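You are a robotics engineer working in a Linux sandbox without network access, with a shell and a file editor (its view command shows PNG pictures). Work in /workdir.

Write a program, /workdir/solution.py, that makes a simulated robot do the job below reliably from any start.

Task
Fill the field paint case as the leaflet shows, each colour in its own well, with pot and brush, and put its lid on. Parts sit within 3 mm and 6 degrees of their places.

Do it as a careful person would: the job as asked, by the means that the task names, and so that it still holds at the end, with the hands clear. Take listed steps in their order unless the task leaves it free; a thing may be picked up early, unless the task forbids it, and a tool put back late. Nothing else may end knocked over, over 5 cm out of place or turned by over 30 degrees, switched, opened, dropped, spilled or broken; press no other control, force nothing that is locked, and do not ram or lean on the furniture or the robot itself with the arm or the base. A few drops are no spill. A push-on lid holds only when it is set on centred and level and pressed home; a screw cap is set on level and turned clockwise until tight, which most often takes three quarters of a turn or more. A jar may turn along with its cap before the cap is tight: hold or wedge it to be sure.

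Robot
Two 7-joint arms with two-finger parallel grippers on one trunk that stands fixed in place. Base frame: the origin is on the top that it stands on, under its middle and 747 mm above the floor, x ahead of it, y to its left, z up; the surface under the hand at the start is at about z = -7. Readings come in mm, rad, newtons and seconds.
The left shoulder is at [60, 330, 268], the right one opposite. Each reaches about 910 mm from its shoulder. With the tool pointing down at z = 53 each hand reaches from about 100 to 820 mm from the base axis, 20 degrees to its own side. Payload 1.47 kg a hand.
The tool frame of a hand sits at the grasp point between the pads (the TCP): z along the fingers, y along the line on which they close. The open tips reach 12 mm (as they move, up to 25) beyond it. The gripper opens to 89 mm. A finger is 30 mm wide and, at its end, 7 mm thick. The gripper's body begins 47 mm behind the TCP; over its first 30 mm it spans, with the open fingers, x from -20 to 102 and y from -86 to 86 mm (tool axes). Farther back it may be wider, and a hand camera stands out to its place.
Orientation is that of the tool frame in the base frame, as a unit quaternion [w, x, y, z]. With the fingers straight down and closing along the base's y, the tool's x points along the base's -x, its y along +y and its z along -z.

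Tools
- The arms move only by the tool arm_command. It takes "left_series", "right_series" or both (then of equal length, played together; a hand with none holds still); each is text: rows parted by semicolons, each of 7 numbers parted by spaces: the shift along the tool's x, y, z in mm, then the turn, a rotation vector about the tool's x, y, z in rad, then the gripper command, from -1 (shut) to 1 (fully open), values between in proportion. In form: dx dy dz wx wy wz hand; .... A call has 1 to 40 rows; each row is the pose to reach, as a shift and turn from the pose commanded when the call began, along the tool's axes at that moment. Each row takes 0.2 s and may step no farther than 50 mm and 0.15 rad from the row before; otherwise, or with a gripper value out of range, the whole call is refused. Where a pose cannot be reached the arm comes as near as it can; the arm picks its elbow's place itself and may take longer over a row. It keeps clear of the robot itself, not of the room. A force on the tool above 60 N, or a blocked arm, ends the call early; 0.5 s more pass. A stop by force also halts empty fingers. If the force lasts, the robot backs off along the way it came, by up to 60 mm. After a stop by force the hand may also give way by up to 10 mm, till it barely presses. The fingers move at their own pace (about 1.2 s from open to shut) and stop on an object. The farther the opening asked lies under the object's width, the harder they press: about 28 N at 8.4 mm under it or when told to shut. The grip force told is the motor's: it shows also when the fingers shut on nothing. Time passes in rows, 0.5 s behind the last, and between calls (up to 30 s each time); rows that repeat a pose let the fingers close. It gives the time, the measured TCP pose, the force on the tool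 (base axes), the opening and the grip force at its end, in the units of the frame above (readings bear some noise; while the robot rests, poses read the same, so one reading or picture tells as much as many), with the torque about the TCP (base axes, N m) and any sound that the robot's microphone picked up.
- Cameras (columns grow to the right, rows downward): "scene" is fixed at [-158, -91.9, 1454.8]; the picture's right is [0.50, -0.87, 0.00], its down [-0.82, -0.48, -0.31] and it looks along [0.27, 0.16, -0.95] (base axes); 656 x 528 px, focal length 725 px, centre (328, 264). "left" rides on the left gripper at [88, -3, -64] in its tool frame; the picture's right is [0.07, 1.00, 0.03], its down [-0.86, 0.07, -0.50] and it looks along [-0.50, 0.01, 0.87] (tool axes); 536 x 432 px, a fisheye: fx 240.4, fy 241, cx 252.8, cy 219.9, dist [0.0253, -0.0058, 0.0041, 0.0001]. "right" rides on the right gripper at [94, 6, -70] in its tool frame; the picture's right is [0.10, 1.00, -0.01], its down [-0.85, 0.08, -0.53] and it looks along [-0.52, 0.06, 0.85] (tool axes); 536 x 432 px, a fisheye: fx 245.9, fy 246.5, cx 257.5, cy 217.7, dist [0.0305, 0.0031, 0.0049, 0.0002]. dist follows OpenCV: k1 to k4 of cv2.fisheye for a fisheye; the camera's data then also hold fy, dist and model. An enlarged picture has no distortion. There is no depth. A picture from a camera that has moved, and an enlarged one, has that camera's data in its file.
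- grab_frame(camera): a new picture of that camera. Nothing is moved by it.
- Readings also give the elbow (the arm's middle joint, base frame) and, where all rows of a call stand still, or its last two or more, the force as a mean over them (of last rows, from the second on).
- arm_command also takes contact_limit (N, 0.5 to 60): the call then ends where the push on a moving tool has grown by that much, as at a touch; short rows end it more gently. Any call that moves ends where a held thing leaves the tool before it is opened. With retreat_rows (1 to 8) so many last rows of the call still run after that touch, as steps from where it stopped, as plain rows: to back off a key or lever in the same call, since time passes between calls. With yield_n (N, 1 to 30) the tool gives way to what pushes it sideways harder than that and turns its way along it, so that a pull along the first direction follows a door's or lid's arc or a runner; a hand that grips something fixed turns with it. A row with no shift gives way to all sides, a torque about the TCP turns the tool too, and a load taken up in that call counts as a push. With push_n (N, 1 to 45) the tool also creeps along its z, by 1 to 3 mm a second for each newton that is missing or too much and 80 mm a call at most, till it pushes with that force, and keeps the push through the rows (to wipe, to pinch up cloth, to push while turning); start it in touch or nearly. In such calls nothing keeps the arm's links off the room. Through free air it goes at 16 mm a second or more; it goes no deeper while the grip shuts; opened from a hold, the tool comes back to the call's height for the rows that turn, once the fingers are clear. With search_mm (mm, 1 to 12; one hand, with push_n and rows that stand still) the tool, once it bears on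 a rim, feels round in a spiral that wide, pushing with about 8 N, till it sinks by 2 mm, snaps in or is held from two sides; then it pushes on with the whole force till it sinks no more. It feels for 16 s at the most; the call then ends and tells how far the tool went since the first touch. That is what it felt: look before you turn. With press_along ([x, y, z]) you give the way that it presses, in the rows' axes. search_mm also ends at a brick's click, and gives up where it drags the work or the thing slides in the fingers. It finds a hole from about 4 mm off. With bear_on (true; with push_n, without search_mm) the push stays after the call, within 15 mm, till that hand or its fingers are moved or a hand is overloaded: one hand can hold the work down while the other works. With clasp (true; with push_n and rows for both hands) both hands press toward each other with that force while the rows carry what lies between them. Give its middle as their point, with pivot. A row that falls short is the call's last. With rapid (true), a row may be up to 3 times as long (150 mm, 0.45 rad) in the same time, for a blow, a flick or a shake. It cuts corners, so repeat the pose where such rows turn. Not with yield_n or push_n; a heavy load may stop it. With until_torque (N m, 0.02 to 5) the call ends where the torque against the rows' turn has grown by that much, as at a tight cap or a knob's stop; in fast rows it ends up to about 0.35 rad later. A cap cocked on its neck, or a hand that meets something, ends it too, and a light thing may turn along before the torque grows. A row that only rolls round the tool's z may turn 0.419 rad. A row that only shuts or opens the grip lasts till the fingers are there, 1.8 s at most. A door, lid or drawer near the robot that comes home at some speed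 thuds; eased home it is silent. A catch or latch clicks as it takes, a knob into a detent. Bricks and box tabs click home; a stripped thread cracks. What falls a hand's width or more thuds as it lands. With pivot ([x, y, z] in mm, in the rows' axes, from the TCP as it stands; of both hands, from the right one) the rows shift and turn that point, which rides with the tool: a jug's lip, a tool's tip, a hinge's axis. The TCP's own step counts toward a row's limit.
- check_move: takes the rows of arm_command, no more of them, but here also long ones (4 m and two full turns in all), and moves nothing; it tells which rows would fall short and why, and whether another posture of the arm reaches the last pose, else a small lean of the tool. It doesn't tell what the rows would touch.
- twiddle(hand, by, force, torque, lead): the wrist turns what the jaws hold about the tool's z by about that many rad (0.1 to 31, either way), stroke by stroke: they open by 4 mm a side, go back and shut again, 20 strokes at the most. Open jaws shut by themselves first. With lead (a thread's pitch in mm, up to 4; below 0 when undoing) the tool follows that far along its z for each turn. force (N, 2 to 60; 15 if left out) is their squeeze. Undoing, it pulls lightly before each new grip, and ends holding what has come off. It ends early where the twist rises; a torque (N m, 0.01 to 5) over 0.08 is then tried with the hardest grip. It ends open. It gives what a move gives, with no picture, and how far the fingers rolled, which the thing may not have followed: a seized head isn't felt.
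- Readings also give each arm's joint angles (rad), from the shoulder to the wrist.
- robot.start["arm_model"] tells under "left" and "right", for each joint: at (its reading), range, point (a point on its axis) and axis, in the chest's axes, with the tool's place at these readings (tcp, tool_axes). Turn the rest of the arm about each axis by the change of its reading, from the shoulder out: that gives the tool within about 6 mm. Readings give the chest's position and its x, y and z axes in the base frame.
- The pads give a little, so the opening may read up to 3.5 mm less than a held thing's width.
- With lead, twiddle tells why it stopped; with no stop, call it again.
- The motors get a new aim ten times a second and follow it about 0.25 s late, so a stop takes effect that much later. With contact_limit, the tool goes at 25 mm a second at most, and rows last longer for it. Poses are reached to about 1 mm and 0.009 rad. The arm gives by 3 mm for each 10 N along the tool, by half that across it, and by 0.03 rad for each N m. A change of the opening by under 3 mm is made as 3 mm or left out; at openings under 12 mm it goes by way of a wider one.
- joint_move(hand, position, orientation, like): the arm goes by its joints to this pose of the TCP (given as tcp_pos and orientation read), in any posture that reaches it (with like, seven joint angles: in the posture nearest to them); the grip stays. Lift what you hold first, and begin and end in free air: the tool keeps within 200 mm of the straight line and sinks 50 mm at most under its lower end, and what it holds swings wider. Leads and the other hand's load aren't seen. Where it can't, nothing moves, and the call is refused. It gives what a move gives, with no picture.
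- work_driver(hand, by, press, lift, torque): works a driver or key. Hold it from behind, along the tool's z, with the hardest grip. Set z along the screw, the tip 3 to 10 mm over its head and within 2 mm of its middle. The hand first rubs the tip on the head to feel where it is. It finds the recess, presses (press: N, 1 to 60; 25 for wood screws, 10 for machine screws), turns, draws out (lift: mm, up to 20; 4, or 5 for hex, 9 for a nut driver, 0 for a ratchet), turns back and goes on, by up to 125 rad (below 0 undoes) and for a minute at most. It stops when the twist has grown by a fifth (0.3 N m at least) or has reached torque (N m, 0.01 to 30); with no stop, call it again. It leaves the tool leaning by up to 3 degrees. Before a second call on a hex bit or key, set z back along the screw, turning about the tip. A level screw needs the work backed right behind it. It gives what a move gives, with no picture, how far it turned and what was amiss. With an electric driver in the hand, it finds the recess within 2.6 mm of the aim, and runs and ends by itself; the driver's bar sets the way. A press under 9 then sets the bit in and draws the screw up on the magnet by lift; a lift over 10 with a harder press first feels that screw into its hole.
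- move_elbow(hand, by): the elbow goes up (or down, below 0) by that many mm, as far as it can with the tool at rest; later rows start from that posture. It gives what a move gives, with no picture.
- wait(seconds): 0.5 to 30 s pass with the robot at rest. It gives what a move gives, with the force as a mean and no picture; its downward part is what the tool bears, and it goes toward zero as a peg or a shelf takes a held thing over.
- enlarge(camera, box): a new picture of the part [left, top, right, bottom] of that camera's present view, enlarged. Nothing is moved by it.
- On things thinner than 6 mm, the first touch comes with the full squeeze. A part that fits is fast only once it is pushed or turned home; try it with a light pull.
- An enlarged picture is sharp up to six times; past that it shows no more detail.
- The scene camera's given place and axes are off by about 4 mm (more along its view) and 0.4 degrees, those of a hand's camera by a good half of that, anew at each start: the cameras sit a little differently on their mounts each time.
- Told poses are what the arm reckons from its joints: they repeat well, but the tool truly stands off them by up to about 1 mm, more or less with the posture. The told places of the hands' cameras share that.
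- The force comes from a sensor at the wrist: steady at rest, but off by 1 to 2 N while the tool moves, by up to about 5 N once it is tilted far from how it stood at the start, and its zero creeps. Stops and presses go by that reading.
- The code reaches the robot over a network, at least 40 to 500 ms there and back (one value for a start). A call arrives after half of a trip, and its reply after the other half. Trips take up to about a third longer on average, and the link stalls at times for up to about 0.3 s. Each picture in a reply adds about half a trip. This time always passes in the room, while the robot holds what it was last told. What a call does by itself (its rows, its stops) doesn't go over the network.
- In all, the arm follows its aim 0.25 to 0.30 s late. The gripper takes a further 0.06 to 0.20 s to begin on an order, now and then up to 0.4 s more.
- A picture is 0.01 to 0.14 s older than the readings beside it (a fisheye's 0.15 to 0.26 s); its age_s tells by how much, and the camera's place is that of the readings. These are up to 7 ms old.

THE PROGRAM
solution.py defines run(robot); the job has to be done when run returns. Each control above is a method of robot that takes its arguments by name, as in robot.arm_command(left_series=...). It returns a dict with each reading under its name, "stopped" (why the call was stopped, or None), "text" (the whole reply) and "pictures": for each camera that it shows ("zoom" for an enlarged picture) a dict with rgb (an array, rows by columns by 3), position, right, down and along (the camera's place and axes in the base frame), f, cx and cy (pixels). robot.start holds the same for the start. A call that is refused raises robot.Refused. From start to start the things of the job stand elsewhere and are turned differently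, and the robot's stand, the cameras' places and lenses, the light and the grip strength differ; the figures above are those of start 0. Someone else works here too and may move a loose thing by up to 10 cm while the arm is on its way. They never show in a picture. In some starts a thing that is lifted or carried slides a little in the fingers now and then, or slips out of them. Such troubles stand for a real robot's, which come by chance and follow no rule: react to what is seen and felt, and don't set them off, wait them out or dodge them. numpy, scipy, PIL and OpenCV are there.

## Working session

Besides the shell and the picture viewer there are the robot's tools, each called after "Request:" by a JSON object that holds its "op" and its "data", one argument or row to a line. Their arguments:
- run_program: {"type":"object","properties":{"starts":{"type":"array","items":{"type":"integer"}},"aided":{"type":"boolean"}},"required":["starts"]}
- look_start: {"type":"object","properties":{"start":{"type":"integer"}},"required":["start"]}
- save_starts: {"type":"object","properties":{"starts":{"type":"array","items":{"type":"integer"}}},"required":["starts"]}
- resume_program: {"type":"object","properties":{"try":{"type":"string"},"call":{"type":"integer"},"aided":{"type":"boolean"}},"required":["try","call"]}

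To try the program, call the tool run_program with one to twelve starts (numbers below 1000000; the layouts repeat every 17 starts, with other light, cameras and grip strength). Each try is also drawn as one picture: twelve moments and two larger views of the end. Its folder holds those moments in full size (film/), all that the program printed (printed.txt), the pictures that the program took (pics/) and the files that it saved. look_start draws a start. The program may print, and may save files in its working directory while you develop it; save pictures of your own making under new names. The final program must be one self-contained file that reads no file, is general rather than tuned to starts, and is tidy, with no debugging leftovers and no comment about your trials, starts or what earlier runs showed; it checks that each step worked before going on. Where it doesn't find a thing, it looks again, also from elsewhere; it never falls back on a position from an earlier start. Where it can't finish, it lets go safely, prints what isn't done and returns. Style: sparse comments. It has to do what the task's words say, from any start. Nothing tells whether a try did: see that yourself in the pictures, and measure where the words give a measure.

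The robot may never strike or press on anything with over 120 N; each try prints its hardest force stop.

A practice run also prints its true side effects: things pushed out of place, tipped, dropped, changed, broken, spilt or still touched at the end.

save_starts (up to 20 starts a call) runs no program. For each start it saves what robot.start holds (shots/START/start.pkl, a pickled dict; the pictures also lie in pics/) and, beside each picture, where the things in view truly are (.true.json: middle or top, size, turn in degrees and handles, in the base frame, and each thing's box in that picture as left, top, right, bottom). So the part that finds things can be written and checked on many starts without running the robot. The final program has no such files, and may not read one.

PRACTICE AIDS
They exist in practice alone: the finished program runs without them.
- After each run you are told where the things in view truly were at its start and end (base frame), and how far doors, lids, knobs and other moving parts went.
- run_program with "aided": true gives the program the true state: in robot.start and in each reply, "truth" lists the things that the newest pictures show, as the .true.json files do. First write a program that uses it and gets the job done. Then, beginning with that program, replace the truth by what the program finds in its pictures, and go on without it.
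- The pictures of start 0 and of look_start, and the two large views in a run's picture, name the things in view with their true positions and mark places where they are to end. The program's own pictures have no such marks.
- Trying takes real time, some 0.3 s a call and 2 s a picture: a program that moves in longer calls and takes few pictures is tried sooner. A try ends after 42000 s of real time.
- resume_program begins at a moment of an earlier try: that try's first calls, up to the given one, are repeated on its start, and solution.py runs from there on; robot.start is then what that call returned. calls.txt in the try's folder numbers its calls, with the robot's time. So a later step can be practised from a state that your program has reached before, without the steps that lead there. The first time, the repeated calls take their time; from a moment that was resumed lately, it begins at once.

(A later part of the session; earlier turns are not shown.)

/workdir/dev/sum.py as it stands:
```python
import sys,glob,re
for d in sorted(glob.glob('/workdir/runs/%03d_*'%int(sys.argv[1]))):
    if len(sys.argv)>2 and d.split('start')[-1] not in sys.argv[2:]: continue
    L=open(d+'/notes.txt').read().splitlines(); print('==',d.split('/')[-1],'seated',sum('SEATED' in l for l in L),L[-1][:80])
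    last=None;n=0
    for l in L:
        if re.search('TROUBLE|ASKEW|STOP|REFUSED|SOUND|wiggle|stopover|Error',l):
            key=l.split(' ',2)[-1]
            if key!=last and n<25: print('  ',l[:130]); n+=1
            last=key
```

Request:
{"op": "run_program", "data": {
  "starts": [6,8,9,10,11,12],
  "aided": true
}}

```text
start 6: the program ran to its end; ended at 2458 s after 1304 calls; force stops 0; side effects: none; picture: runs/023_start6/film.png
truly, at the start (base frame, mm): large yellow paint pan middle [266.0, 201.0, 12.0], turned 113.0 degrees; large orange paint pan middle [206.0, -156.0, 12.0], turned 120.0 degrees; large red paint pan middle [149.0, 224.0, 2.0], turned -162.0 degrees; large pink paint pan middle [174.0, -10.0, 2.0], turned 100.0 degrees; large purple paint pan middle [399.0, 300.0, 12.0], turned -177.0 degrees; large blue paint pan middle [191.0, -296.0, 12.0], turned 123.0 degrees; large teal paint pan middle [380.0, 235.0, 12.0], turned 73.0 degrees; large green paint pan middle [117.0, -144.0, 2.0], turned -98.0 degrees; large beige paint pan middle [355.0, 327.0, 12.0], turned 118.0 degrees; large brown paint pan middle [130.0, 141.0, 2.0], turned 81.0 degrees; large grey paint pan middle [158.0, -100.0, 2.0], turned 157.0 degrees; large black paint pan middle [180.0, -251.0, 12.0], turned 76.0 degrees; steel water pot middle [557.0, 233.0, 17.0], turned 74.0 degrees; red travel brush middle [456.0, 96.0, 18.0], turned -100.0 degrees; paint case lid middle [392.0, -293.0, 21.0], turned -99.0 degrees; paint case leaflet middle [636.0, -73.0, 128.0], turned -99.0 degrees
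truly, at the end (base frame, mm): large yellow paint pan middle [371.0, 110.0, 17.0], turned 79.0 degrees; large orange paint pan middle [366.0, 84.0, 17.0], turned 79.0 degrees; large red paint pan middle [360.0, 57.0, 17.0], turned 79.0 degrees; large pink paint pan middle [355.0, 30.0, 17.0], turned -101.0 degrees; large purple paint pan middle [350.0, 3.0, 17.0], turned 79.0 degrees; large blue paint pan middle [345.0, -24.0, 17.0], turned -101.0 degrees; large teal paint pan middle [320.0, 120.0, 17.0], turned 79.0 degrees; large green paint pan middle [315.0, 93.0, 17.0], turned -101.0 degrees; large beige paint pan middle [310.0, 67.0, 17.0], turned 79.0 degrees; large brown paint pan middle [305.0, 39.0, 17.0], turned 79.0 degrees; large grey paint pan middle [299.0, 13.0, 17.0], turned 79.0 degrees; large black paint pan middle [294.0, -15.0, 17.0], turned -101.0 degrees; steel water pot middle [310.0, -70.0, 21.0], turned 1.0 degrees; red travel brush middle [266.0, 62.0, 17.0], turned -101.0 degrees; paint case lid middle [311.0, 20.0, 43.0], turned -101.0 degrees; folded teal t-shirt middle [247.0, 711.0, 27.0], turned -99.0 degrees
Done: the case is filled and its lid is on.
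real 3206 s, cpu 690 s, 279 MB

start 8: the program ran to its end; ended at 2245 s after 4267 calls; force stops 0; side effects: none; picture: runs/023_start8/film.png
truly, at the start (base frame, mm): large yellow paint pan middle [169.0, 200.0, 1.0], turned 5.0 degrees; large orange paint pan middle [207.0, 142.0, 1.0], turned -131.0 degrees; large red paint pan middle [448.0, 385.0, 11.0], turned 105.0 degrees; large pink paint pan middle [309.0, 310.0, 11.0], turned 75.0 degrees; large purple paint pan middle [179.0, 13.0, 1.0], turned 177.0 degrees; large blue paint pan middle [394.0, 353.0, 11.0], turned -106.0 degrees; large teal paint pan middle [210.0, -182.0, 11.0], turned -95.0 degrees; large green paint pan middle [85.0, -21.0, 1.0], turned -162.0 degrees; large beige paint pan middle [135.0, -31.0, 1.0], turned -154.0 degrees; large brown paint pan middle [212.0, -280.0, 11.0], turned -110.0 degrees; large grey paint pan middle [302.0, 258.0, 11.0], turned 1.0 degrees; large black paint pan middle [207.0, 316.0, 1.0], turned 122.0 degrees; steel water pot middle [496.0, 349.0, 15.0], turned 107.0 degrees; red travel brush middle [471.0, 148.0, 16.0], turned 77.0 degrees; paint case lid middle [377.0, -257.0, 20.0], turned 78.0 degrees; paint work board middle [374.0, 28.0, 5.0], turned -103.0 degrees
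truly, at the end (base frame, mm): large yellow paint pan middle [380.0, 160.0, 16.0], turned -104.0 degrees; large orange paint pan middle [374.0, 134.0, 16.0], turned -104.0 degrees; large red paint pan middle [368.0, 108.0, 16.0], turned 77.0 degrees; large pink paint pan middle [362.0, 82.0, 16.0], turned -103.0 degrees; large purple paint pan middle [355.0, 57.0, 16.0], turned -103.0 degrees; large blue paint pan middle [348.0, 30.0, 16.0], turned 76.0 degrees; large teal paint pan middle [331.0, 172.0, 16.0], turned -104.0 degrees; large green paint pan middle [326.0, 146.0, 16.0], turned -104.0 degrees; large beige paint pan middle [319.0, 120.0, 16.0], turned -104.0 degrees; large brown paint pan middle [313.0, 94.0, 16.0], turned -104.0 degrees; large grey paint pan middle [306.0, 68.0, 16.0], turned -104.0 degrees; large black paint pan middle [209.0, 319.0, 1.0], turned 123.0 degrees; steel water pot middle [312.0, -12.0, 20.0], turned 31.0 degrees; red travel brush middle [276.0, 116.0, 16.0], turned -104.0 degrees; paint case lid middle [377.0, -257.0, 20.0], turned 78.0 degrees; folded teal t-shirt middle [297.0, 776.0, 26.0], turned -102.0 degrees
Not done. Not in place: pan 12, lid
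real 4559 s, cpu 283 s, 272 MB

start 9: the program ran to its end; ended at 1547 s after 1105 calls; force stops 0; side effects: none; picture: runs/023_start9/film.png
truly, at the start (base frame, mm): large yellow paint pan middle [295.0, 202.0, 8.0], turned 98.0 degrees; large orange paint pan middle [62.0, -177.0, -2.0], turned 11.0 degrees; large red paint pan middle [64.0, 110.0, -2.0], turned 108.0 degrees; large pink paint pan middle [199.0, -242.0, 8.0], turned -58.0 degrees; large purple paint pan middle [236.0, 178.0, 8.0], turned 178.0 degrees; large blue paint pan middle [244.0, 387.0, -2.0], turned -71.0 degrees; large teal paint pan middle [228.0, -296.0, 8.0], turned 100.0 degrees; large green paint pan middle [123.0, -183.0, -2.0], turned -142.0 degrees; large beige paint pan middle [154.0, 50.0, -2.0], turned 159.0 degrees; large brown paint pan middle [247.0, -193.0, 8.0], turned -177.0 degrees; large grey paint pan middle [338.0, 236.0, 8.0], turned 30.0 degrees; large black paint pan middle [360.0, 294.0, 8.0], turned -19.0 degrees; steel water pot middle [464.0, 291.0, 12.0], turned 141.0 degrees; red travel brush middle [410.0, 112.0, 13.0], turned 88.0 degrees; paint case lid middle [392.0, -278.0, 17.0], turned 94.0 degrees; paint case leaflet middle [610.0, -33.0, 124.0], turned -92.0 degrees
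truly, at the end (base frame, mm): large yellow paint pan middle [325.0, 109.0, 13.0], turned 88.0 degrees; large orange paint pan middle [319.0, 83.0, 23.0], turned -90.0 degrees; large red paint pan middle [323.0, 56.0, 13.0], turned 88.0 degrees; large pink paint pan middle [322.0, 30.0, 13.0], turned -92.0 degrees; large purple paint pan middle [321.0, 4.0, 13.0], turned 88.0 degrees; large blue paint pan middle [320.0, -22.0, 13.0], turned 88.0 degrees; large teal paint pan middle [275.0, 111.0, 13.0], turned 88.0 degrees; large green paint pan middle [274.0, 85.0, 13.0], turned -92.0 degrees; large beige paint pan middle [274.0, 58.0, 13.0], turned 88.0 degrees; large brown paint pan middle [272.0, 33.0, 13.0], turned -92.0 degrees; large grey paint pan middle [271.0, 6.0, 13.0], turned -92.0 degrees; large black paint pan middle [271.0, -20.0, 13.0], turned -92.0 degrees; steel water pot middle [293.0, -71.0, 17.0], turned 78.0 degrees; red travel brush middle [231.0, 46.0, 13.0], turned -92.0 degrees; paint case lid middle [393.0, -278.0, 17.0], turned 94.0 degrees; teal t-shirt middle [392.0, 576.0, 22.0], its own corners (two of the hem, then the upper outer ends) [[316.0, 601.0, -7.0], [380.0, 548.0, -4.0], [376.0, 492.0, -7.0], [341.0, 668.0, -7.0]], the middle of its top edge [489.0, 548.0, 1.0], 18% lying open
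Leaving the pan 2 for now: the pan 2 is nowhere to be seen
Leaving the pan 2 for now: the pan 2 is nowhere to be seen
Not done. Not in place: pan 1, pan 2, lid
real 1780 s, cpu 197 s, 296 MB

start 10: the program ran to its end; ended at 1042 s after 753 calls; force stops 0; side effects: none; picture: runs/023_start10/film.png
truly, at the start (base frame, mm): large yellow paint pan middle [271.0, -120.0, 15.0], turned -58.0 degrees; large orange paint pan middle [168.0, 7.0, 10.0], turned 39.0 degrees; large red paint pan middle [452.0, 368.0, 15.0], turned 148.0 degrees; large pink paint pan middle [223.0, -92.0, 15.0], turned -116.0 degrees; large purple paint pan middle [196.0, -221.0, 15.0], turned -177.0 degrees; large blue paint pan middle [202.0, -27.0, 15.0], turned -138.0 degrees; large teal paint pan middle [165.0, 261.0, 4.0], turned -125.0 degrees; large green paint pan middle [72.0, -48.0, 4.0], turned -45.0 degrees; large beige paint pan middle [466.0, 444.0, 15.0], turned 121.0 degrees; large brown paint pan middle [404.0, 469.0, 15.0], turned 74.0 degrees; large grey paint pan middle [303.0, 490.0, 15.0], turned 20.0 degrees; large black paint pan middle [210.0, 328.0, 4.0], turned -84.0 degrees; steel water pot middle [529.0, 362.0, 19.0], turned -61.0 degrees; red travel brush middle [464.0, 207.0, 21.0], turned -102.0 degrees; paint case lid middle [388.0, -183.0, 24.0], turned 78.0 degrees; paint case leaflet middle [633.0, 26.0, 131.0], turned -102.0 degrees
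truly, at the end (base frame, mm): large yellow paint pan middle [375.0, 221.0, 20.0], turned -102.0 degrees; large orange paint pan middle [369.0, 194.0, 20.0], turned 78.0 degrees; large red paint pan middle [364.0, 167.0, 20.0], turned 78.0 degrees; large pink paint pan middle [358.0, 140.0, 20.0], turned -102.0 degrees; large purple paint pan middle [352.0, 113.0, 20.0], turned 78.0 degrees; large blue paint pan middle [347.0, 86.0, 20.0], turned -102.0 degrees; large teal paint pan middle [324.0, 232.0, 20.0], turned -102.0 degrees; large green paint pan middle [319.0, 205.0, 20.0], turned -102.0 degrees; large beige paint pan middle [312.0, 178.0, 20.0], turned 78.0 degrees; large brown paint pan middle [307.0, 151.0, 20.0], turned 78.0 degrees; large grey paint pan middle [301.0, 124.0, 20.0], turned -102.0 degrees; large black paint pan middle [296.0, 97.0, 20.0], turned -102.0 degrees; steel water pot middle [310.0, 41.0, 24.0], turned -133.0 degrees; red travel brush middle [269.0, 173.0, 20.0], turned -102.0 degrees; paint case lid middle [313.0, 130.0, 46.0], turned 78.0 degrees; folded teal t-shirt middle [272.0, 827.0, 29.0], turned -101.0 degrees
Done: the case is filled and its lid is on.
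real 1192 s, cpu 53 s, 274 MB

start 11: the program ran to its end; ended at 1009 s after 794 calls; force stops 0; side effects: none; picture: runs/023_start11/film.png
truly, at the start (base frame, mm): large yellow paint pan middle [258.0, -123.0, 15.0], turned -28.0 degrees; large orange paint pan middle [323.0, 269.0, 15.0], turned -173.0 degrees; large red paint pan middle [264.0, -351.0, 15.0], turned -72.0 degrees; large pink paint pan middle [156.0, 25.0, 5.0], turned 89.0 degrees; large purple paint pan middle [283.0, 210.0, 15.0], turned 139.0 degrees; large blue paint pan middle [201.0, -316.0, 15.0], turned 40.0 degrees; large teal paint pan middle [42.0, 128.0, 5.0], turned -157.0 degrees; large green paint pan middle [192.0, -179.0, 15.0], turned 160.0 degrees; large beige paint pan middle [46.0, -167.0, 5.0], turned -171.0 degrees; large brown paint pan middle [269.0, 307.0, 15.0], turned -23.0 degrees; large grey paint pan middle [379.0, 367.0, 15.0], turned -67.0 degrees; large black paint pan middle [104.0, 135.0, 5.0], turned -32.0 degrees; steel water pot middle [475.0, 297.0, 19.0], turned 50.0 degrees; red travel brush middle [419.0, 139.0, 20.0], turned -93.0 degrees; paint case lid middle [407.0, -246.0, 24.0], turned 87.0 degrees; paint case leaflet middle [617.0, -9.0, 131.0], turned -93.0 degrees
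truly, at the end (base frame, mm): large yellow paint pan middle [326.0, 143.0, 20.0], turned 86.0 degrees; large orange paint pan middle [324.0, 117.0, 20.0], turned 87.0 degrees; large red paint pan middle [323.0, 90.0, 20.0], turned -93.0 degrees; large pink paint pan middle [321.0, 64.0, 20.0], turned 86.0 degrees; large purple paint pan middle [319.0, 36.0, 20.0], turned 86.0 degrees; large blue paint pan middle [318.0, 10.0, 20.0], turned -94.0 degrees; large teal paint pan middle [276.0, 147.0, 20.0], turned -94.0 degrees; large green paint pan middle [274.0, 120.0, 20.0], turned 86.0 degrees; large beige paint pan middle [273.0, 93.0, 20.0], turned -94.0 degrees; large brown paint pan middle [271.0, 66.0, 20.0], turned -94.0 degrees; large grey paint pan middle [269.0, 40.0, 20.0], turned -94.0 degrees; large black paint pan middle [267.0, 13.0, 20.0], turned -94.0 degrees; steel water pot middle [289.0, -38.0, 24.0], turned -16.0 degrees; red travel brush middle [230.0, 82.0, 20.0], turned -94.0 degrees; paint case lid middle [407.0, -246.0, 24.0], turned 87.0 degrees; folded teal t-shirt middle [133.0, 724.0, 30.0], turned -91.0 degrees
Not done. Not in place: pan 2, lid
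real 1086 s, cpu 49 s, 284 MB

start 12: the program ran to its end; ended at 815 s after 641 calls; force stops 0; side effects: none; picture: runs/023_start12/film.png
truly, at the start (base frame, mm): large yellow paint pan middle [304.0, -396.0, 7.0], turned -125.0 degrees; large orange paint pan middle [187.0, -324.0, -4.0], turned -153.0 degrees; large red paint pan middle [319.0, 166.0, 7.0], turned -106.0 degrees; large pink paint pan middle [166.0, 269.0, 7.0], turned 140.0 degrees; large purple paint pan middle [257.0, -340.0, 7.0], turned 121.0 degrees; large blue paint pan middle [104.0, 58.0, -4.0], turned -11.0 degrees; large teal paint pan middle [273.0, -280.0, 7.0], turned 44.0 degrees; large green paint pan middle [173.0, 198.0, 7.0], turned 1.0 degrees; large beige paint pan middle [168.0, -146.0, -4.0], turned -175.0 degrees; large brown paint pan middle [275.0, -225.0, 7.0], turned 88.0 degrees; large grey paint pan middle [255.0, 137.0, 7.0], turned 66.0 degrees; large black paint pan middle [294.0, 255.0, 7.0], turned 47.0 degrees; steel water pot middle [389.0, 177.0, 11.0], turned 98.0 degrees; red travel brush middle [388.0, 75.0, 12.0], turned -80.0 degrees; paint case lid middle [439.0, -308.0, 15.0], turned 110.0 degrees; paint work board middle [347.0, -69.0, 1.0], turned -80.0 degrees
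truly, at the end (base frame, mm): large yellow paint pan middle [304.0, 53.0, 11.0], turned -80.0 degrees; large orange paint pan middle [308.0, 28.0, 11.0], turned -80.0 degrees; large red paint pan middle [313.0, 2.0, 11.0], turned -80.0 degrees; large pink paint pan middle [317.0, -24.0, 11.0], turned -81.0 degrees; large purple paint pan middle [322.0, -49.0, 11.0], turned 101.0 degrees; large blue paint pan middle [327.0, -75.0, 11.0], turned -80.0 degrees; large teal paint pan middle [256.0, 45.0, 11.0], turned 100.0 degrees; large green paint pan middle [260.0, 19.0, 11.0], turned 100.0 degrees; large beige paint pan middle [265.0, -6.0, 11.0], turned 100.0 degrees; large brown paint pan middle [269.0, -32.0, 11.0], turned 100.0 degrees; large grey paint pan middle [274.0, -57.0, 11.0], turned 100.0 degrees; large black paint pan middle [278.0, -83.0, 11.0], turned -79.0 degrees; steel water pot middle [311.0, -127.0, 15.0], turned 79.0 degrees; red travel brush middle [227.0, -26.0, 11.0], turned -80.0 degrees; paint case lid middle [281.0, -48.0, 36.0], turned 100.0 degrees; teal t-shirt middle [270.0, 527.0, 21.0], its own corners (two of the hem, then the upper outer ends) [[190.0, 534.0, -8.0], [265.0, 497.0, -5.0], [273.0, 441.0, -8.0], [201.0, 605.0, -8.0]], the middle of its top edge [372.0, 520.0, 0.0], 18% lying open
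Done: the case is filled and its lid is on.
real 909 s, cpu 41 s, 277 MB
```

```bash
cd /workdir && python3 dev/sum.py 23 | cut -c1-150
```

```text
== 023_start10 seated 15 #750 t1036 SEATED lid [-0.6  0.2  0.5  0.   0.   0. ]
   #11 t18 REFUSED joint_move it found no way there; nothing moved
   #161 t230 TROUBLE the pan 2 lies otherwise than it seemed
   #225 t324 TROUBLE the pan 3 is not where it was
   #257 t366 TROUBLE the fingers missed the pan 4
   #269 t383 TROUBLE the pan 4 is not where it was
   #406 t552 stopover [343.34 316.85  38.43] 160.00 0.62
   #522 t720 wiggle -0.16 [-0.1  0.3 -0.6] [-0.  -0.3 -0.2  0.   0.3 -0. ]
   #588 t801 stopover [343.62 316.81  38.38] 160.00 0.61
   #729 t1001 TROUBLE the right hand fell short
== 023_start11 seated 16 #792 t997 inspect pot ok [-0.2 -0.   0.5  0.  -0.   0. ]
   #132 t147 TROUBLE the pan 1 is not where it was
   #197 t228 TROUBLE the pan 2 is not where it was
   #281 t341 TROUBLE the pan 4 lies otherwise than it seemed
   #400 t513 wiggle -0.70 [0.6 0.6 0.2] [-0.3 -0.  -0.7 -0.1 -0.1 -0.4]
   #440 t564 REFUSED joint_move it found no way there; nothing moved
   #441 t564 TROUBLE there is no way to the pan 9
   #458 t591 REFUSED joint_move it found no way there; nothing moved
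   #459 t591 TROUBLE there is no way to the pan 9
   #476 t618 REFUSED joint_move it found no way there; nothing moved
   #477 t618 TROUBLE there is no way to the pan 9
   #494 t647 REFUSED joint_move it found no way there; nothing moved
   #495 t647 TROUBLE there is no way to the pan 9
   #526 t698 stopover [ 235.8  -161.43   40.62] 160.00 1.16
   #730 t960 inspect pan 2 ASKEW [0. 0. 0. 0. 0. 0.]
   #754 t980 inspect pan 1 ASKEW [ 2.5  0.1  3.4  0.  -0.  -0.1]
   #780 t997 inspect pan 2 ASKEW [0. 0. 0. 0. 0. 0.]
== 023_start12 seated 15 #638 t809 SEATED lid [-0.3 -0.2  0.8 -0.  -0.   0.1]
   #175 t221 stopover [ 328.55 -353.51   31.54] 160.00 0.97
   #251 t320 TROUBLE the pan 4 is not where it was
   #303 t394 REFUSED joint_move it found no way there; nothing moved
   #524 t678 wiggle -0.01 [-0.4 -0.5  0.1] [ 0.3 -0.1 -0.   0.1 -0.2 -0.1]
== 023_start6 seated 15 #1301 t2451 SEATED lid [-0.  -0.3  0.2 -0.  -0.   0.1]
   #202 t246 REFUSED joint_move it found no way there; nothing moved
   #203 t246 TROUBLE there is no way to the pan 3
   #242 t298 stopover [279.04 207.71  36.75] 160.00 0.33
   #298 t383 TROUBLE there is no place to set the pan 4 down
   #309 t414 stopover [298.48   7.3   32.68] 180.00 0.50
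   #310 t417 TROUBLE the right hand met something
   #321 t443 stopover [298.47   7.29  32.39] 180.00 0.26
   #322 t446 TROUBLE the right hand met something
   #333 t472 stopover [298.49   7.32  32.27] 180.00 0.54
   #334 t475 TROUBLE the right hand met something
   #345 t501 stopover [298.52   7.31  32.04] 180.00 0.49
   #346 t504 TROUBLE the right hand met something
   #357 t530 stopover [298.5    7.32  31.87] 180.00 0.36
   #358 t532 TROUBLE the right hand met something
   #369 t558 stopover [298.54   7.33  31.65] 180.00 0.32
   #370 t561 TROUBLE the right hand met something
   #381 t588 stopover [298.56   7.32  31.58] 180.00 0.54
   #382 t591 TROUBLE the right hand met something
   #393 t617 stopover [298.58   7.34  31.37] 180.00 0.42
   #394 t619 TROUBLE the right hand met something
   #405 t646 stopover [298.7    7.32  30.91] 180.00 0.26
   #406 t648 TROUBLE the right hand met something
   #417 t675 stopover [298.74   7.34  30.7 ] 180.00 0.23
   #418 t678 TROUBLE the right hand met something
   #429 t704 stopover [298.74   7.37  30.58] 180.00 0.45
== 023_start8 seated 13 #4265 t2232 inspect pot ok [ 0.5  0.5  0.3 -0.   0.   0. ]
   #348 t467 stopover [249.44 -86.85  33.44] 170.00 0.35
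   #478 t649 TROUBLE the pan 12 lies otherwise than it seemed
   #502 t684 TROUBLE there is no place to set the pan 12 down
   #1658 t1147 stopover [400.34 252.5   31.31] 180.00 0.00
   #1763 t1278 TROUBLE there is no place to set the pan 12 down
== 023_start9 seated 14 #1103 t1537 inspect pot ok [ 0.5  0.4  0.5 -0.  -0.  -0. ]
   #165 t184 REFUSED joint_move it found no way there; nothing moved
   #166 t184 TROUBLE there is no way to the pan 2
   #183 t231 REFUSED joint_move it found no way there; nothing moved
   #184 t231 TROUBLE there is no way to the pan 2
   #201 t254 REFUSED joint_move it found no way there; nothing moved
   #202 t254 TROUBLE there is no way to the pan 2
   #220 t310 REFUSED joint_move it found no way there; nothing moved
   #221 t310 TROUBLE there is no way to the pan 2
   #237 t334 REFUSED joint_move it found no way there; nothing moved
   #238 t334 TROUBLE there is no way to the pan 2
   #266 t404 TROUBLE there is no place to set the pan 2 down
   #277 t438 stopover [263.97   2.31  32.52] 160.00 0.37
   #309 t487 wiggle -0.41 [ 0.3 -2.5  1.8] [-0.5 -0.1 -0.4  0.3 -0.  -0.1]
   #337 t524 wiggle 3.95 [-2.3 -2.9 10.9] [-1.2  0.5  3.9  0.   0.6  0.2]
   #337 t524 TROUBLE the pan 3 did not go in
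   #353 t546 wiggle 4.71 [-2.4 -2.2 10.7] [-1.2 -0.2  4.7 -0.3  0.2 -0. ]
   #353 t546 TROUBLE the pan 3 did not go in
   #369 t569 wiggle 5.89 [-2.2 -6.3 13.2] [-0.2  2.3  5.9 -0.3  0.2 -0.2]
   #369 t569 TROUBLE the pan 3 did not go in
   #398 t608 TROUBLE there is no way to the pan 4
   #437 t681 stopover [408.57 -95.44  32.66] 160.00 0.47
   #587 t893 stopover [ 228.96 -266.3    30.84] 170.00 0.70
   #673 t1009 stopover [417.22 -94.62  29.02] 180.00 0.27
   #831 t1212 inspect pan 2 ASKEW [0. 0. 0. 0. 0. 0.]
   #850 t1224 TROUBLE the pan 2 is not where it was
```

```bash
cd /workdir && sed -n '/^#28[0-9]/,/^#312/p' runs/023_start6/notes.txt | cut -c1-260 | head -40; echo; grep -n "TROUBLE\|SEATED\|stopover" runs/023_start6/notes.txt | sed -n '28,200p' | cut -c1-100 | awk '{k=$3" "$4" "$5" "$6" "$7; if(k!=p) print; p=k}' | head -70
```

```text
#282 t359 case 0.87 [-1.   0.8 -0.2  0.  -0.  -0.1]
#283 t359 exam pan 3 [354.89  52.99  17.6 ] 0.83 0.63 [-0.4  0.   0.8  0.   0.6 -0.5]
#283 t359 SEATED pan 3 [-0.1  0.   0.4 -0.   0.  -0.5]
#284 t359 grip pan 4 right 14.20 21.51 8.00 [ -0.    4.  -21.3   0.    0.  -90. ]
#290 t375 exam pan 4 [174.57  -9.7    1.41] 0.83 0.12 [-0.5 -0.1  1.2 -0.1  0.1  0. ]
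#294 t380 gap 21.60 [-0.1 -0.4  0.1]
#297 t383 held pan 4 0.59 [ 0.2 -0.1  1.   0.6 -0.1  0.2] 21.60
#298 t383 CHECK right hand would fall short: row 34, 35 (row 34: the arm would meet the robot's body; short by 0.0 mm and 0.052 rad; another posture of the arm reaches the last pose)
#298 t383 TROUBLE there is no place to set the pan 4 down
#305 t398 find case 0.94 [305.22  15.62  14.99] -100.50
#307 t400 held pan 4 0.63 [ 0.  -0.1  0.1 -0.2 -0.1 -0.1] 21.60
#309 t414 stopover [298.48   7.3   32.68] 180.00 0.50
#310 t417 TROUBLE the right hand met something
#317 t427 find case 0.94 [305.12  15.8   14.99] -100.49
#319 t429 held pan 4 0.64 [-0.   0.   0.2 -0.2  0.1 -0. ] 21.60
#321 t443 stopover [298.47   7.29  32.39] 180.00 0.26
#322 t446 TROUBLE the right hand met something
#329 t456 find case 0.93 [305.11  15.82  14.99] -100.50
#331 t458 held pan 4 0.62 [ 0.  -0.   0.2  0.1 -0.3 -0. ] 21.60
#333 t472 stopover [298.49   7.32  32.27] 180.00 0.54
#334 t475 TROUBLE the right hand met something
#341 t485 find case 0.94 [305.36  15.52  14.99] -100.48
#343 t487 held pan 4 0.65 [-0.  -0.   0.2 -0.   0.1  0.1] 21.60
#345 t501 stopover [298.52   7.31  32.04] 180.00 0.49
#346 t504 TROUBLE the right hand met something
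#353 t514 find case 0.94 [305.13  15.61  14.99] -100.49
#355 t516 held pan 4 0.65 [ 0.   0.   0.1 -0.   0.2 -0.1] 21.60
#357 t530 stopover [298.5    7.32  31.87] 180.00 0.36
#358 t532 TROUBLE the right hand met something
#365 t542 find case 0.93 [305.1   15.6   14.99] -100.49
#367 t544 held pan 4 0.65 [ 0.  -0.   0.2 -0.   0.1  0. ] 21.60
#369 t558 stopover [298.54   7.33  31.65] 180.00 0.32
#370 t561 TROUBLE the right hand met something
#377 t571 find case 0.94 [305.11  15.75  14.99] -100.49
#379 t574 held pan 4 0.65 [-0.  -0.   0.2  0.1 -0.2  0. ] 21.60
#381 t588 stopover [298.56   7.32  31.58] 180.00 0.54
#382 t591 TROUBLE the right hand met something
#389 t600 find case 0.92 [305.3   15.68  14.99] -100.48
#391 t603 held pan 4 0.67 [ 0.  -0.   0.2 -0.   0.2 -0. ] 21.60
#393 t617 stopover [298.58   7.34  31.37] 180.00 0.42

200:#430 t707 TROUBLE the right hand met something
203:#441 t734 stopover [298.74   7.36  30.53] 180.00 0.42
204:#442 t736 TROUBLE the right hand met something
207:#453 t763 stopover [298.81   7.36  30.36] 180.00 0.28
208:#454 t765 TROUBLE the right hand met something
209:#458 t777 stopover [298.81   7.36  30.36] 180.00 0.28
220:#497 t834 SEATED pan 5 [ 0.3 -0.3  0.3 -0.  -0.   0. ]
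246:#524 t866 stopover [ 268.39 -162.06   39.48] 160.00 7.69
257:#559 t912 SEATED pan 6 [-0.  -0.3  0.4 -0.   0.  -0.7]
264:#580 t935 stopover [387.94 243.44  34.13] 180.00 0.95
275:#623 t999 SEATED pan 7 [ 0.6  0.1  0.3 -0.   0.   0. ]
286:#654 t1045 SEATED pan 8 [ 0.4 -0.3 -0.  -0.  -0.   0.1]
296:#681 t1080 SEATED pan 9 [ 0.6 -0.3  0.6 -0.  -0.   0.7]
306:#711 t1124 SEATED pan 10 [ 0.3  0.3  0.2 -0.  -0.  -0.1]
312:#731 t1193 stopover [ 262.9  -166.84   32.15] 180.00 0.34
318:#757 t1270 stopover [ 423.84 -118.14   32.72] 180.00 0.68
324:#781 t1342 stopover [433.78 -69.28  31.91] 180.00 0.20
331:#804 t1393 TROUBLE there is no place to set the pan 11 down
334:#814 t1445 stopover [442.37 -19.98  31.96] 180.00 0.35
340:#838 t1516 stopover [433.41 -69.33  32.35] 180.00 0.66
346:#862 t1586 stopover [ 423.75 -118.03   32.86] 180.00 0.48
352:#886 t1660 stopover [433.28 -69.1   32.7 ] 180.00 0.61
359:#909 t1709 TROUBLE there is no place to set the pan 11 down
362:#919 t1758 stopover [442.42 -19.92  31.87] 180.00 0.27
368:#943 t1828 stopover [433.19 -69.99  32.44] 180.00 0.51
374:#967 t1894 stopover [442.39 -19.98  32.67] 180.00 0.40
380:#991 t1966 stopover [433.32 -69.02  33.06] 180.00 0.68
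387:#1014 t2016 TROUBLE there is no place to set the pan 11 down
392:#1030 t2073 TROUBLE there is no way to the pan 12
404:#1066 t2132 SEATED pan 12 [ 0.   0.5 -0.2 -0.  -0.  -1.2]
417:#1104 t2182 SEATED brush [ 1.3 -0.1 -0.  -0.   0.   0.1]
427:#1134 t2225 SEATED pot [ 0.6  0.9  0.4 -0.  -0.  -0. ]
455:#1159 t2251 TROUBLE the pan 4 lies otherwise than it seemed
461:#1185 t2291 stopover [442.35   0.46  37.46] 148.00 0.66
472:#1226 t2350 SEATED pan 4 [-0.4 -0.5  0.5 -0.  -0.  -0.2]
482:#1253 t2385 SEATED pan 11 [-0.6 -0.6  0.4 -0.  -0.   0.4]
520:#1301 t2451 SEATED lid [-0.  -0.3  0.2 -0.  -0.   0.1]
```

View /workdir/runs/023_start6/film.png

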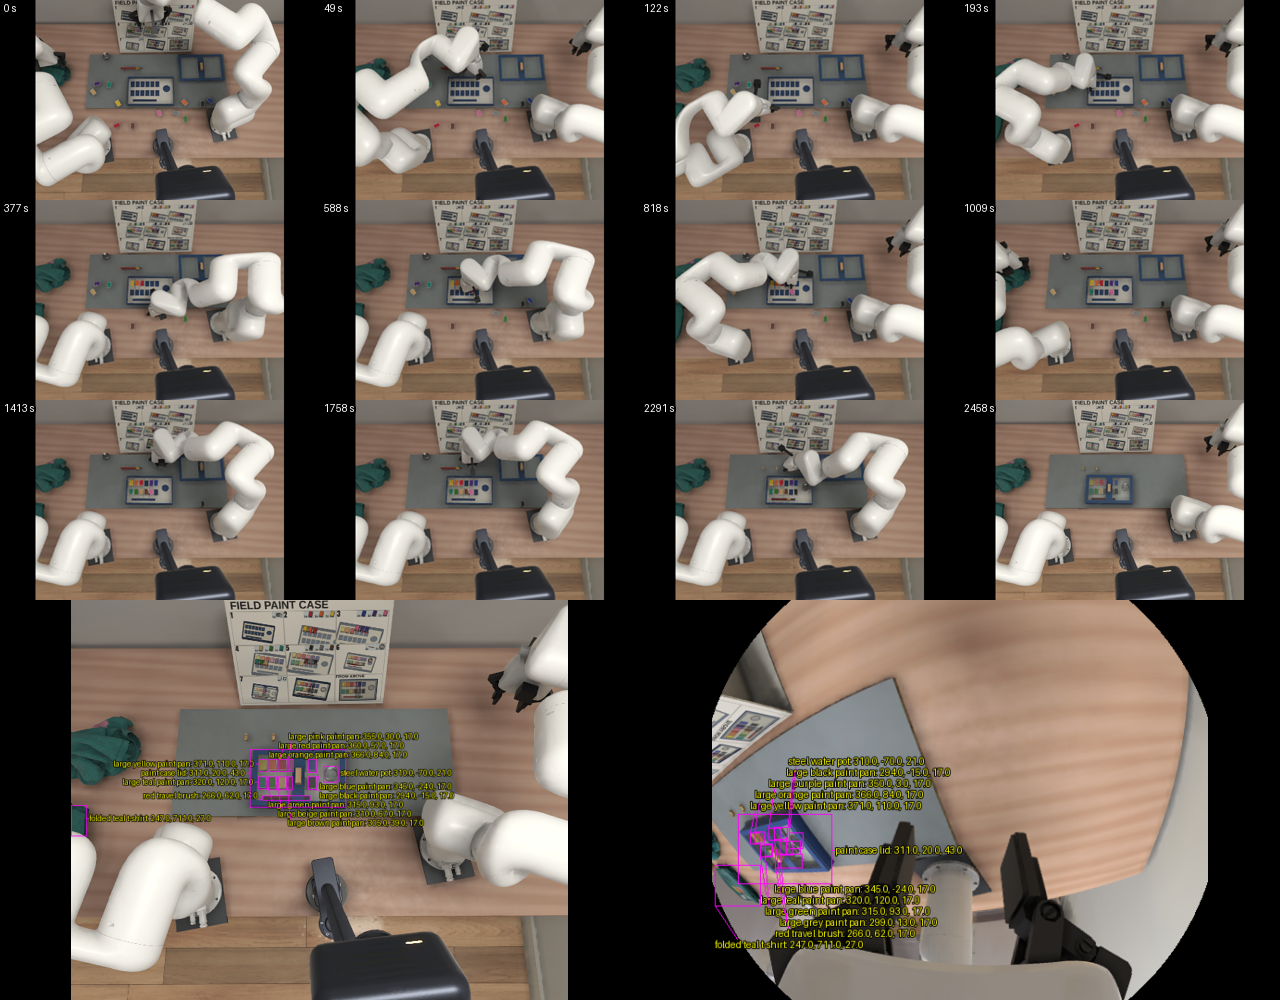

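```bash
cd /workdir && sed -n '/^#47[0-9]/,/^#520/p' runs/023_start8/notes.txt | cut -c1-260 | head -40; grep -v CHECK runs/023_start8/notes.txt | sed -n '/^#16[0-9][0-9]/,$p' | cut -c1-150 | head -50
```

```text
#471 t639 CHECK right hand would fall short: row 1 (row 1: the arm would meet the other arm; short by 33.0 mm and 0.035 rad; no clear posture reaches the last pose from here; it does with the tool turned by [0.052, 0
#471 t639 no stand right 32.73
#471 t639 no stand right 8.80
#471 t639 no stand right 10.02
#471 t639 no stand right 11.67
#471 t639 no stand right 12.72
#471 t639 no stand right 13.92
#471 t639 no stand right 14.61
#471 t639 no stand right 15.35
#471 t639 no stand right 15.58
#472 t639 grip pan 12 left 15.74 32.44 8.00 [ -12.9   -0.   -23.8  -31.3   -0.  -177.3]
#478 t649 exam pan 12 [207.06 316.24   0.89] 0.79 0.41 [  -0.4   -0.1    0.2   -3.1   -0.3 -179.4]
#478 t649 TROUBLE the pan 12 lies otherwise than it seemed
#484 t657 exam pan 12 [206.27 317.16   0.5 ] 0.83 0.55 [ 0.9 -0.1 -0.3 -0.5 -0.3 -0. ]
#484 t657 no stand right 28.04
#487 t663 CHECK right hand would fall short: row 1 (row 1: the arm would meet the other arm; short by 19.0 mm and 0.017 rad; no clear posture reaches the last pose from here; it does with the tool turned by [0.052, 0
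#487 t663 no stand right 32.95
#487 t663 no stand right 8.57
#487 t663 no stand right 9.65
#487 t663 no stand right 12.93
#487 t663 no stand right 12.97
#487 t663 no stand right 14.49
#488 t663 grip pan 12 right 14.66 32.44 8.00 [ -4.7   0.  -24.7   0.   20.    0. ]
#494 t676 exam pan 12 [206.93 316.37   0.5 ] 0.82 1.77 [-0.2  0.   1.   0.2  1.8  0.2]
#498 t682 gap 32.30 [ 0.5  0.8 -0.4]
#501 t684 held pan 12 0.63 [ 0.2  0.  -0.3  0.5 -0.2  0.2] 32.30
#502 t684 CHECK right hand would fall short: row 3 (row 3: the arm would meet the other arm; short by 11.0 mm and 0.0 rad; another posture of the arm reaches the last pose)
#502 t684 TROUBLE there is no place to set the pan 12 down
#505 t688 CHECK right hand would fall short: row 2 (row 2: the arm would meet the other arm; short by 11.0 mm and 0.0 rad; another posture of the arm reaches the last pose)
#506 t688 CHECK right hand would fall short: row 2 (row 2: the arm would meet the other arm; short by 11.0 mm and 0.0 rad; another posture of the arm reaches the last pose)
#507 t688 CHECK right hand would fall short: row 2 (row 2: the arm would meet the other arm; short by 11.0 mm and 0.0 rad; another posture of the arm reaches the last pose)
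#508 t688 CHECK right hand would fall short: row 2, 3, 4, 5, 6 (row 2: the arm would meet the other arm; short by 11.0 mm and 0.0 rad; another posture of the arm reaches the last pose)
#509 t688 CHECK right hand would fall short: row 2 (row 2: the arm would meet the other arm; short by 11.0 mm and 0.0 rad; another posture of the arm reaches the last pose)
#510 t688 CHECK right hand would fall short: row 2 (row 2: the arm would meet the other arm; short by 11.0 mm and 0.0 rad; another posture of the arm reaches the last pose)
#511 t688 CHECK right hand would fall short: row 2 (row 2: the arm would meet the other arm; short by 11.0 mm and 0.0 rad; another posture of the arm reaches the last pose)
#512 t688 CHECK right hand would fall short: row 2 (row 2: the arm would meet the other arm; short by 11.0 mm and 0.0 rad; another posture of the arm reaches the last pose)
#513 t688 CHECK right hand would fall short: row 2, 3, 4, 5, 6, 7, 8, 9, 10, 11, 12, 13, 14, 15, 16, 17, 18, 19, 20, 21, 22, 23, 24, 25, 26, 27 (row 2: the arm would meet the other arm; short by 11.0 mm and 0.0 rad; 
#514 t688 CHECK right hand would fall short: row 2 (row 2: the arm would meet the other arm; short by 11.0 mm and 0.0 rad; another posture of the arm reaches the last pose)
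#515 t688 CHECK right hand would fall short: row 2 (row 2: the arm would meet the other arm; short by 11.0 mm and 0.0 rad; another posture of the arm reaches the last pose)
#516 t688 CHECK right hand would fall short: row 2 (row 2: the arm would meet the other arm; short by 11.0 mm and 0.0 rad; another posture of the arm reaches the last pose)
#1617 t1084 held pan 12 0.61 [-0. -0.  0.  0. -0.  0.] 32.30
#1618 t1084 TROUBLE there is no place to set the pan 12 down
#1633 t1110 find case 0.81 [317.2  74.3  13.8] -103.76
#1636 t1115 exam brush [470.81 147.59  10.85] 0.86 0.00 [ 1.1  3.   0.   0.   0.  -0.8]
#1639 t1119 exam brush [470.81 147.59  10.85] 0.85 0.00 [-2.1  0.6  0.  -0.   0.  -0.3]
#1642 t1124 exam brush [470.81 147.59  10.85] 0.87 0.00 [ 3.9 -0.8  0.   0.  -0.   0.3]
#1642 t1124 crossed 3 [471.24 148.88  15.68] 0.94 [-2.5  0.7  4.8  0.   1.1 -0.4] [-33, -7, 7]
#1643 t1124 grip brush left 11.72 11.44 8.00 [   2.     0.   -20.6   -0.    -0.  -180. ]
#1648 t1134 exam brush [471.24 148.88  15.68] 0.89 1.12 [-0.8 -0.   0.1  0.  -0.  -0.1]
#1652 t1140 gap 11.20 [-0.1 -0.8  1.1]
#1656 t1142 held brush 0.86 [-0.8  0.   0.1 -0.  -0.  -0. ] 11.20
#1658 t1147 stopover [400.34 252.5   31.31] 180.00 0.00
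#1667 t1160 exam brush [401.32 251.94  10.75] 0.85 0.16 [ 0.7 -0.1  0.  -0.  -0.   0. ]
#1670 t1164 exam brush [401.32 251.94  10.75] 0.86 0.16 [ 1.2  0.2  0.   0.  -0.  -0.1]
#1673 t1169 exam brush [401.32 251.94  10.75] 0.86 0.16 [ 1.2 -0.   0.   0.  -0.  -0. ]
#1673 t1169 crossed 3 [402.28 251.75  10.66] 0.95 [-0.2 -0.2 -0.1  0.  -0.5  0. ] [0, 33, -33]
#1674 t1169 grip brush left 5.42 11.44 8.00 [   8.1    0.   -20.6   -0.    -0.  -180. ]
#1679 t1177 exam brush [402.36 252.13  11.26] 0.89 0.37 [-0.1 -0.7 -0.   0.  -0.   0. ]
#1683 t1182 gap 11.20 [-0.1 -0.7  1.1]
#1688 t1188 held brush 0.50 [ 0.  -0.5 -0.  -0.   0.   0. ] 11.20
#1689 t1188 case 0.83 [-0.2  0.3 -0.3  0.  -0.   0.1]
#1692 t1194 insert brush -0.22 [ 0.1 -0.9  1.1] [ 0.4 -0.  -0.2  0.1  0.1  0.2]
#1696 t1198 case 0.85 [ 0.  -0.2  0.1  0.  -0.   0. ]
#1697 t1198 exam brush [275.83 117.47  15.87] 0.55 0.00 [ 0.6  0.5 -0.  -0.1 -0.  -3.4]
#1697 t1198 SEATED brush [ 0.6  0.5 -0.   0.   0.  -3.4]
#1698 t1198 grip pot left 5.08 38.26 8.00 [   0.     0.   -20.4   -0.    -0.  -180. ]
#1704 t1208 exam pot [496.31 348.59  15.26] 0.84 0.16 [-0.2  0.1  0.6  0.1  0.1  0. ]
#1708 t1213 gap 37.70 [-0.2 -0.9  1.5]
#1713 t1221 held pot 0.73 [-0.4 -0.1  0.6 -0.   0.4  0. ] 37.70
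#1714 t1221 case 0.84 [ 0.1 -0.3 -0.1 -0.   0.   0. ]
#1717 t1229 insert pot 0.40 [0.4 0.5 3.6] [ 0.   0.3  0.4 -0.2 -0.1 -0.1]
#1718 t1231 pressed 0.40 [ 0.  -0.3  2.3] 37.70
#1723 t1236 case 0.81 [-0.2  0.3  0.   0.   0.   0. ]
#1724 t1236 exam pot [312.26 -11.9   20.15] 0.82 0.11 [ 0.7  0.1  0.3  0.1 -0.1 73.9]
#1724 t1236 SEATED pot [ 0.6  0.5  0.3 -0.   0.   0. ]
#1728 t1241 case 0.79 [ 0.2  0.2 -0.3  0.   0.   0. ]
#1729 t1241 exam pan 1 [380.98 160.63  15.77] 0.84 0.00 [26.3  0.1  0.  -0.  -0.   0. ]
#1729 t1241 inspect pan 1 ok [ 0.  -0.2  0.6 -0.  -0.   0. ]
#1730 t1241 exam pan 2 [374.65 134.54  15.77] 0.84 0.00 [-0.5  0.   0.  -0.  -0.  -0. ]
#1730 t1241 inspect pan 2 ok [-0.2  0.1  0.5 -0.  -0.  -0. ]
#1731 t1241 exam pan 3 [368.31 108.46  15.77] 0.84 0.00 [-0.3  0.   0.  -0.  -0.   0.4]
#1731 t1241 inspect pan 3 ok [-0.3  0.   0.  -0.  -0.   0.4]
#1732 t1241 exam pan 4 [361.97  82.37  15.77] 0.84 0.00 [-27.2   0.1  -0.   -0.   -0.    0.4]
#1732 t1241 inspect pan 4 ok [-0.2  0.  -0.  -0.  -0.   0.9]
#1733 t1241 exam pan 5 [355.63  56.28  15.77] 0.83 0.00 [-27.   -0.   -0.   -0.   -0.    0.9]
#1733 t1241 inspect pan 5 ok [-0.2 -0.4  0.1 -0.  -0.   0.4]
#1734 t1241 exam pan 6 [349.29  30.2   15.77] 0.82 0.00 [ 0.4 -0.5  0.  -0.   0.  -0. ]
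#1734 t1241 inspect pan 6 ok [ 0.4 -0.4  0.3 -0.  -0.  -0. ]
#1735 t1241 exam pan 7 [331.71 172.6   15.77] 0.85 0.00 [26.3  0.2  0.  -0.  -0.   0. ]
#1735 t1241 inspect pan 7 ok [ 0.  -0.5 -0.1 -0.  -0.  -0. ]
```

```bash
cd /workdir && cat dev/l.py; python3 dev/l.py runs/023_start8 494 506 | cut -c1-260
```

```text
import pickle,sys,numpy as np
np.set_printoptions(precision=2,suppress=True,linewidth=170)
st,log=pickle.load(open(sys.argv[1]+'/log.pkl','rb'))
for i in range(int(sys.argv[2]),int(sys.argv[3])+1):
    n,k,r=log[i-1]
    print(i,n,{a:(np.round(b,2) if isinstance(b,list) else (b[:60] if isinstance(b,str) else b)) for a,b in k.items()})
    if isinstance(r,dict) and 'right_tcp_pos' in r:
        for h in ('right','left'):
            if k.get('hand')==h or h+'_series' in k: print('    ',r[h+'_tcp_pos'],r[h+'_joint angles'],r[h+'_elbow'],r[h+'_force'],r[h+'_finger_gap'],r['stopped'])
494 enlarge {'camera': 'right', 'box': array([241, 187, 334, 281])}
495 check_move {'right_series': '-0.23880 0.07318 14.91309 0.00117 0.00000 -0.00323 0.27124;-'}
496 arm_command {'right_series': '-0.23880 0.07553 12.91309 0.00117 0.00000 -0.00323 0.09106;-'}
     [213.9, 306.0, 46.2] [1.22, 0.712, 0.07, 1.644, 0.389, 0.595, -1.173] [136.0, -111.8, 456.1] [0.4, 0.7, -0.6] 48.3 None
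497 arm_command {'right_series': '0.00000 0.00000 4.40000 0.00000 0.00000 0.00000 0.09106;0.00', 'contact_limit': 7}
     [209.8, 312.0, 25.2] [1.225, 0.766, 0.08, 1.618, 0.389, 0.565, -1.173] [138.0, -102.1, 443.1] [0.5, 0.6, -0.5] 48.3 None
498 arm_command {'right_series': '0.00000 0.00000 0.00000 0.00000 0.00000 0.00000 -1.00000'}
     [209.7, 312.0, 25.2] [1.225, 0.766, 0.08, 1.618, 0.389, 0.565, -1.171] [138.0, -102.1, 443.1] [0.5, 0.8, -0.4] 32.3 None
499 arm_command {'right_series': '2.05212 0.00000 -5.63816 0.00000 0.00000 0.00000 -1.00000;5.'}
     [209.8, 312.4, 60.5] [1.227, 0.7, 0.073, 1.623, 0.368, 0.627, -1.14] [134.1, -113.8, 459.2] [0.3, 0.7, -0.7] 32.3 None
500 arm_command {'right_series': '0.00000 0.00000 0.00000 0.00000 0.00000 0.00000 -1.00000'}
     [209.8, 312.4, 60.2] [1.225, 0.7, 0.073, 1.621, 0.368, 0.627, -1.14] [133.8, -113.2, 457.9] [0.4, 0.6, -0.7] 32.3 None
501 enlarge {'camera': 'right', 'box': array([236, 226, 346, 316])}
502 check_move {'right_series': '8.54664 0.00000 -23.48168 0.00000 0.00000 0.00000 -1.00000;1'}
503 arm_command {'right_series': '0.00000 0.00000 0.00000 0.00000 0.00000 0.00000 -1.00000;0.0'}
     [209.8, 312.4, 60.3] [1.225, 0.7, 0.073, 1.621, 0.368, 0.627, -1.14] [133.8, -113.2, 457.9] [0.5, 0.7, -0.7] 32.3 None
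504 arm_command {'right_series': '2.85017 0.00000 -7.83077 0.00000 0.00000 0.00000 -1.00000;5.'}
     [209.9, 312.0, 85.5] [1.251, 0.654, 0.038, 1.616, 0.38, 0.677, -1.134] [126.9, -119.8, 469.0] [0.7, 0.9, -0.8] 32.3 None
505 check_move {'right_series': '8.54470 0.00000 -23.47637 0.00000 0.00000 0.00000 -1.00000;1'}
506 check_move {'right_series': '8.54470 0.00000 -23.47637 0.00000 0.00000 0.00000 -1.00000;1'}
```

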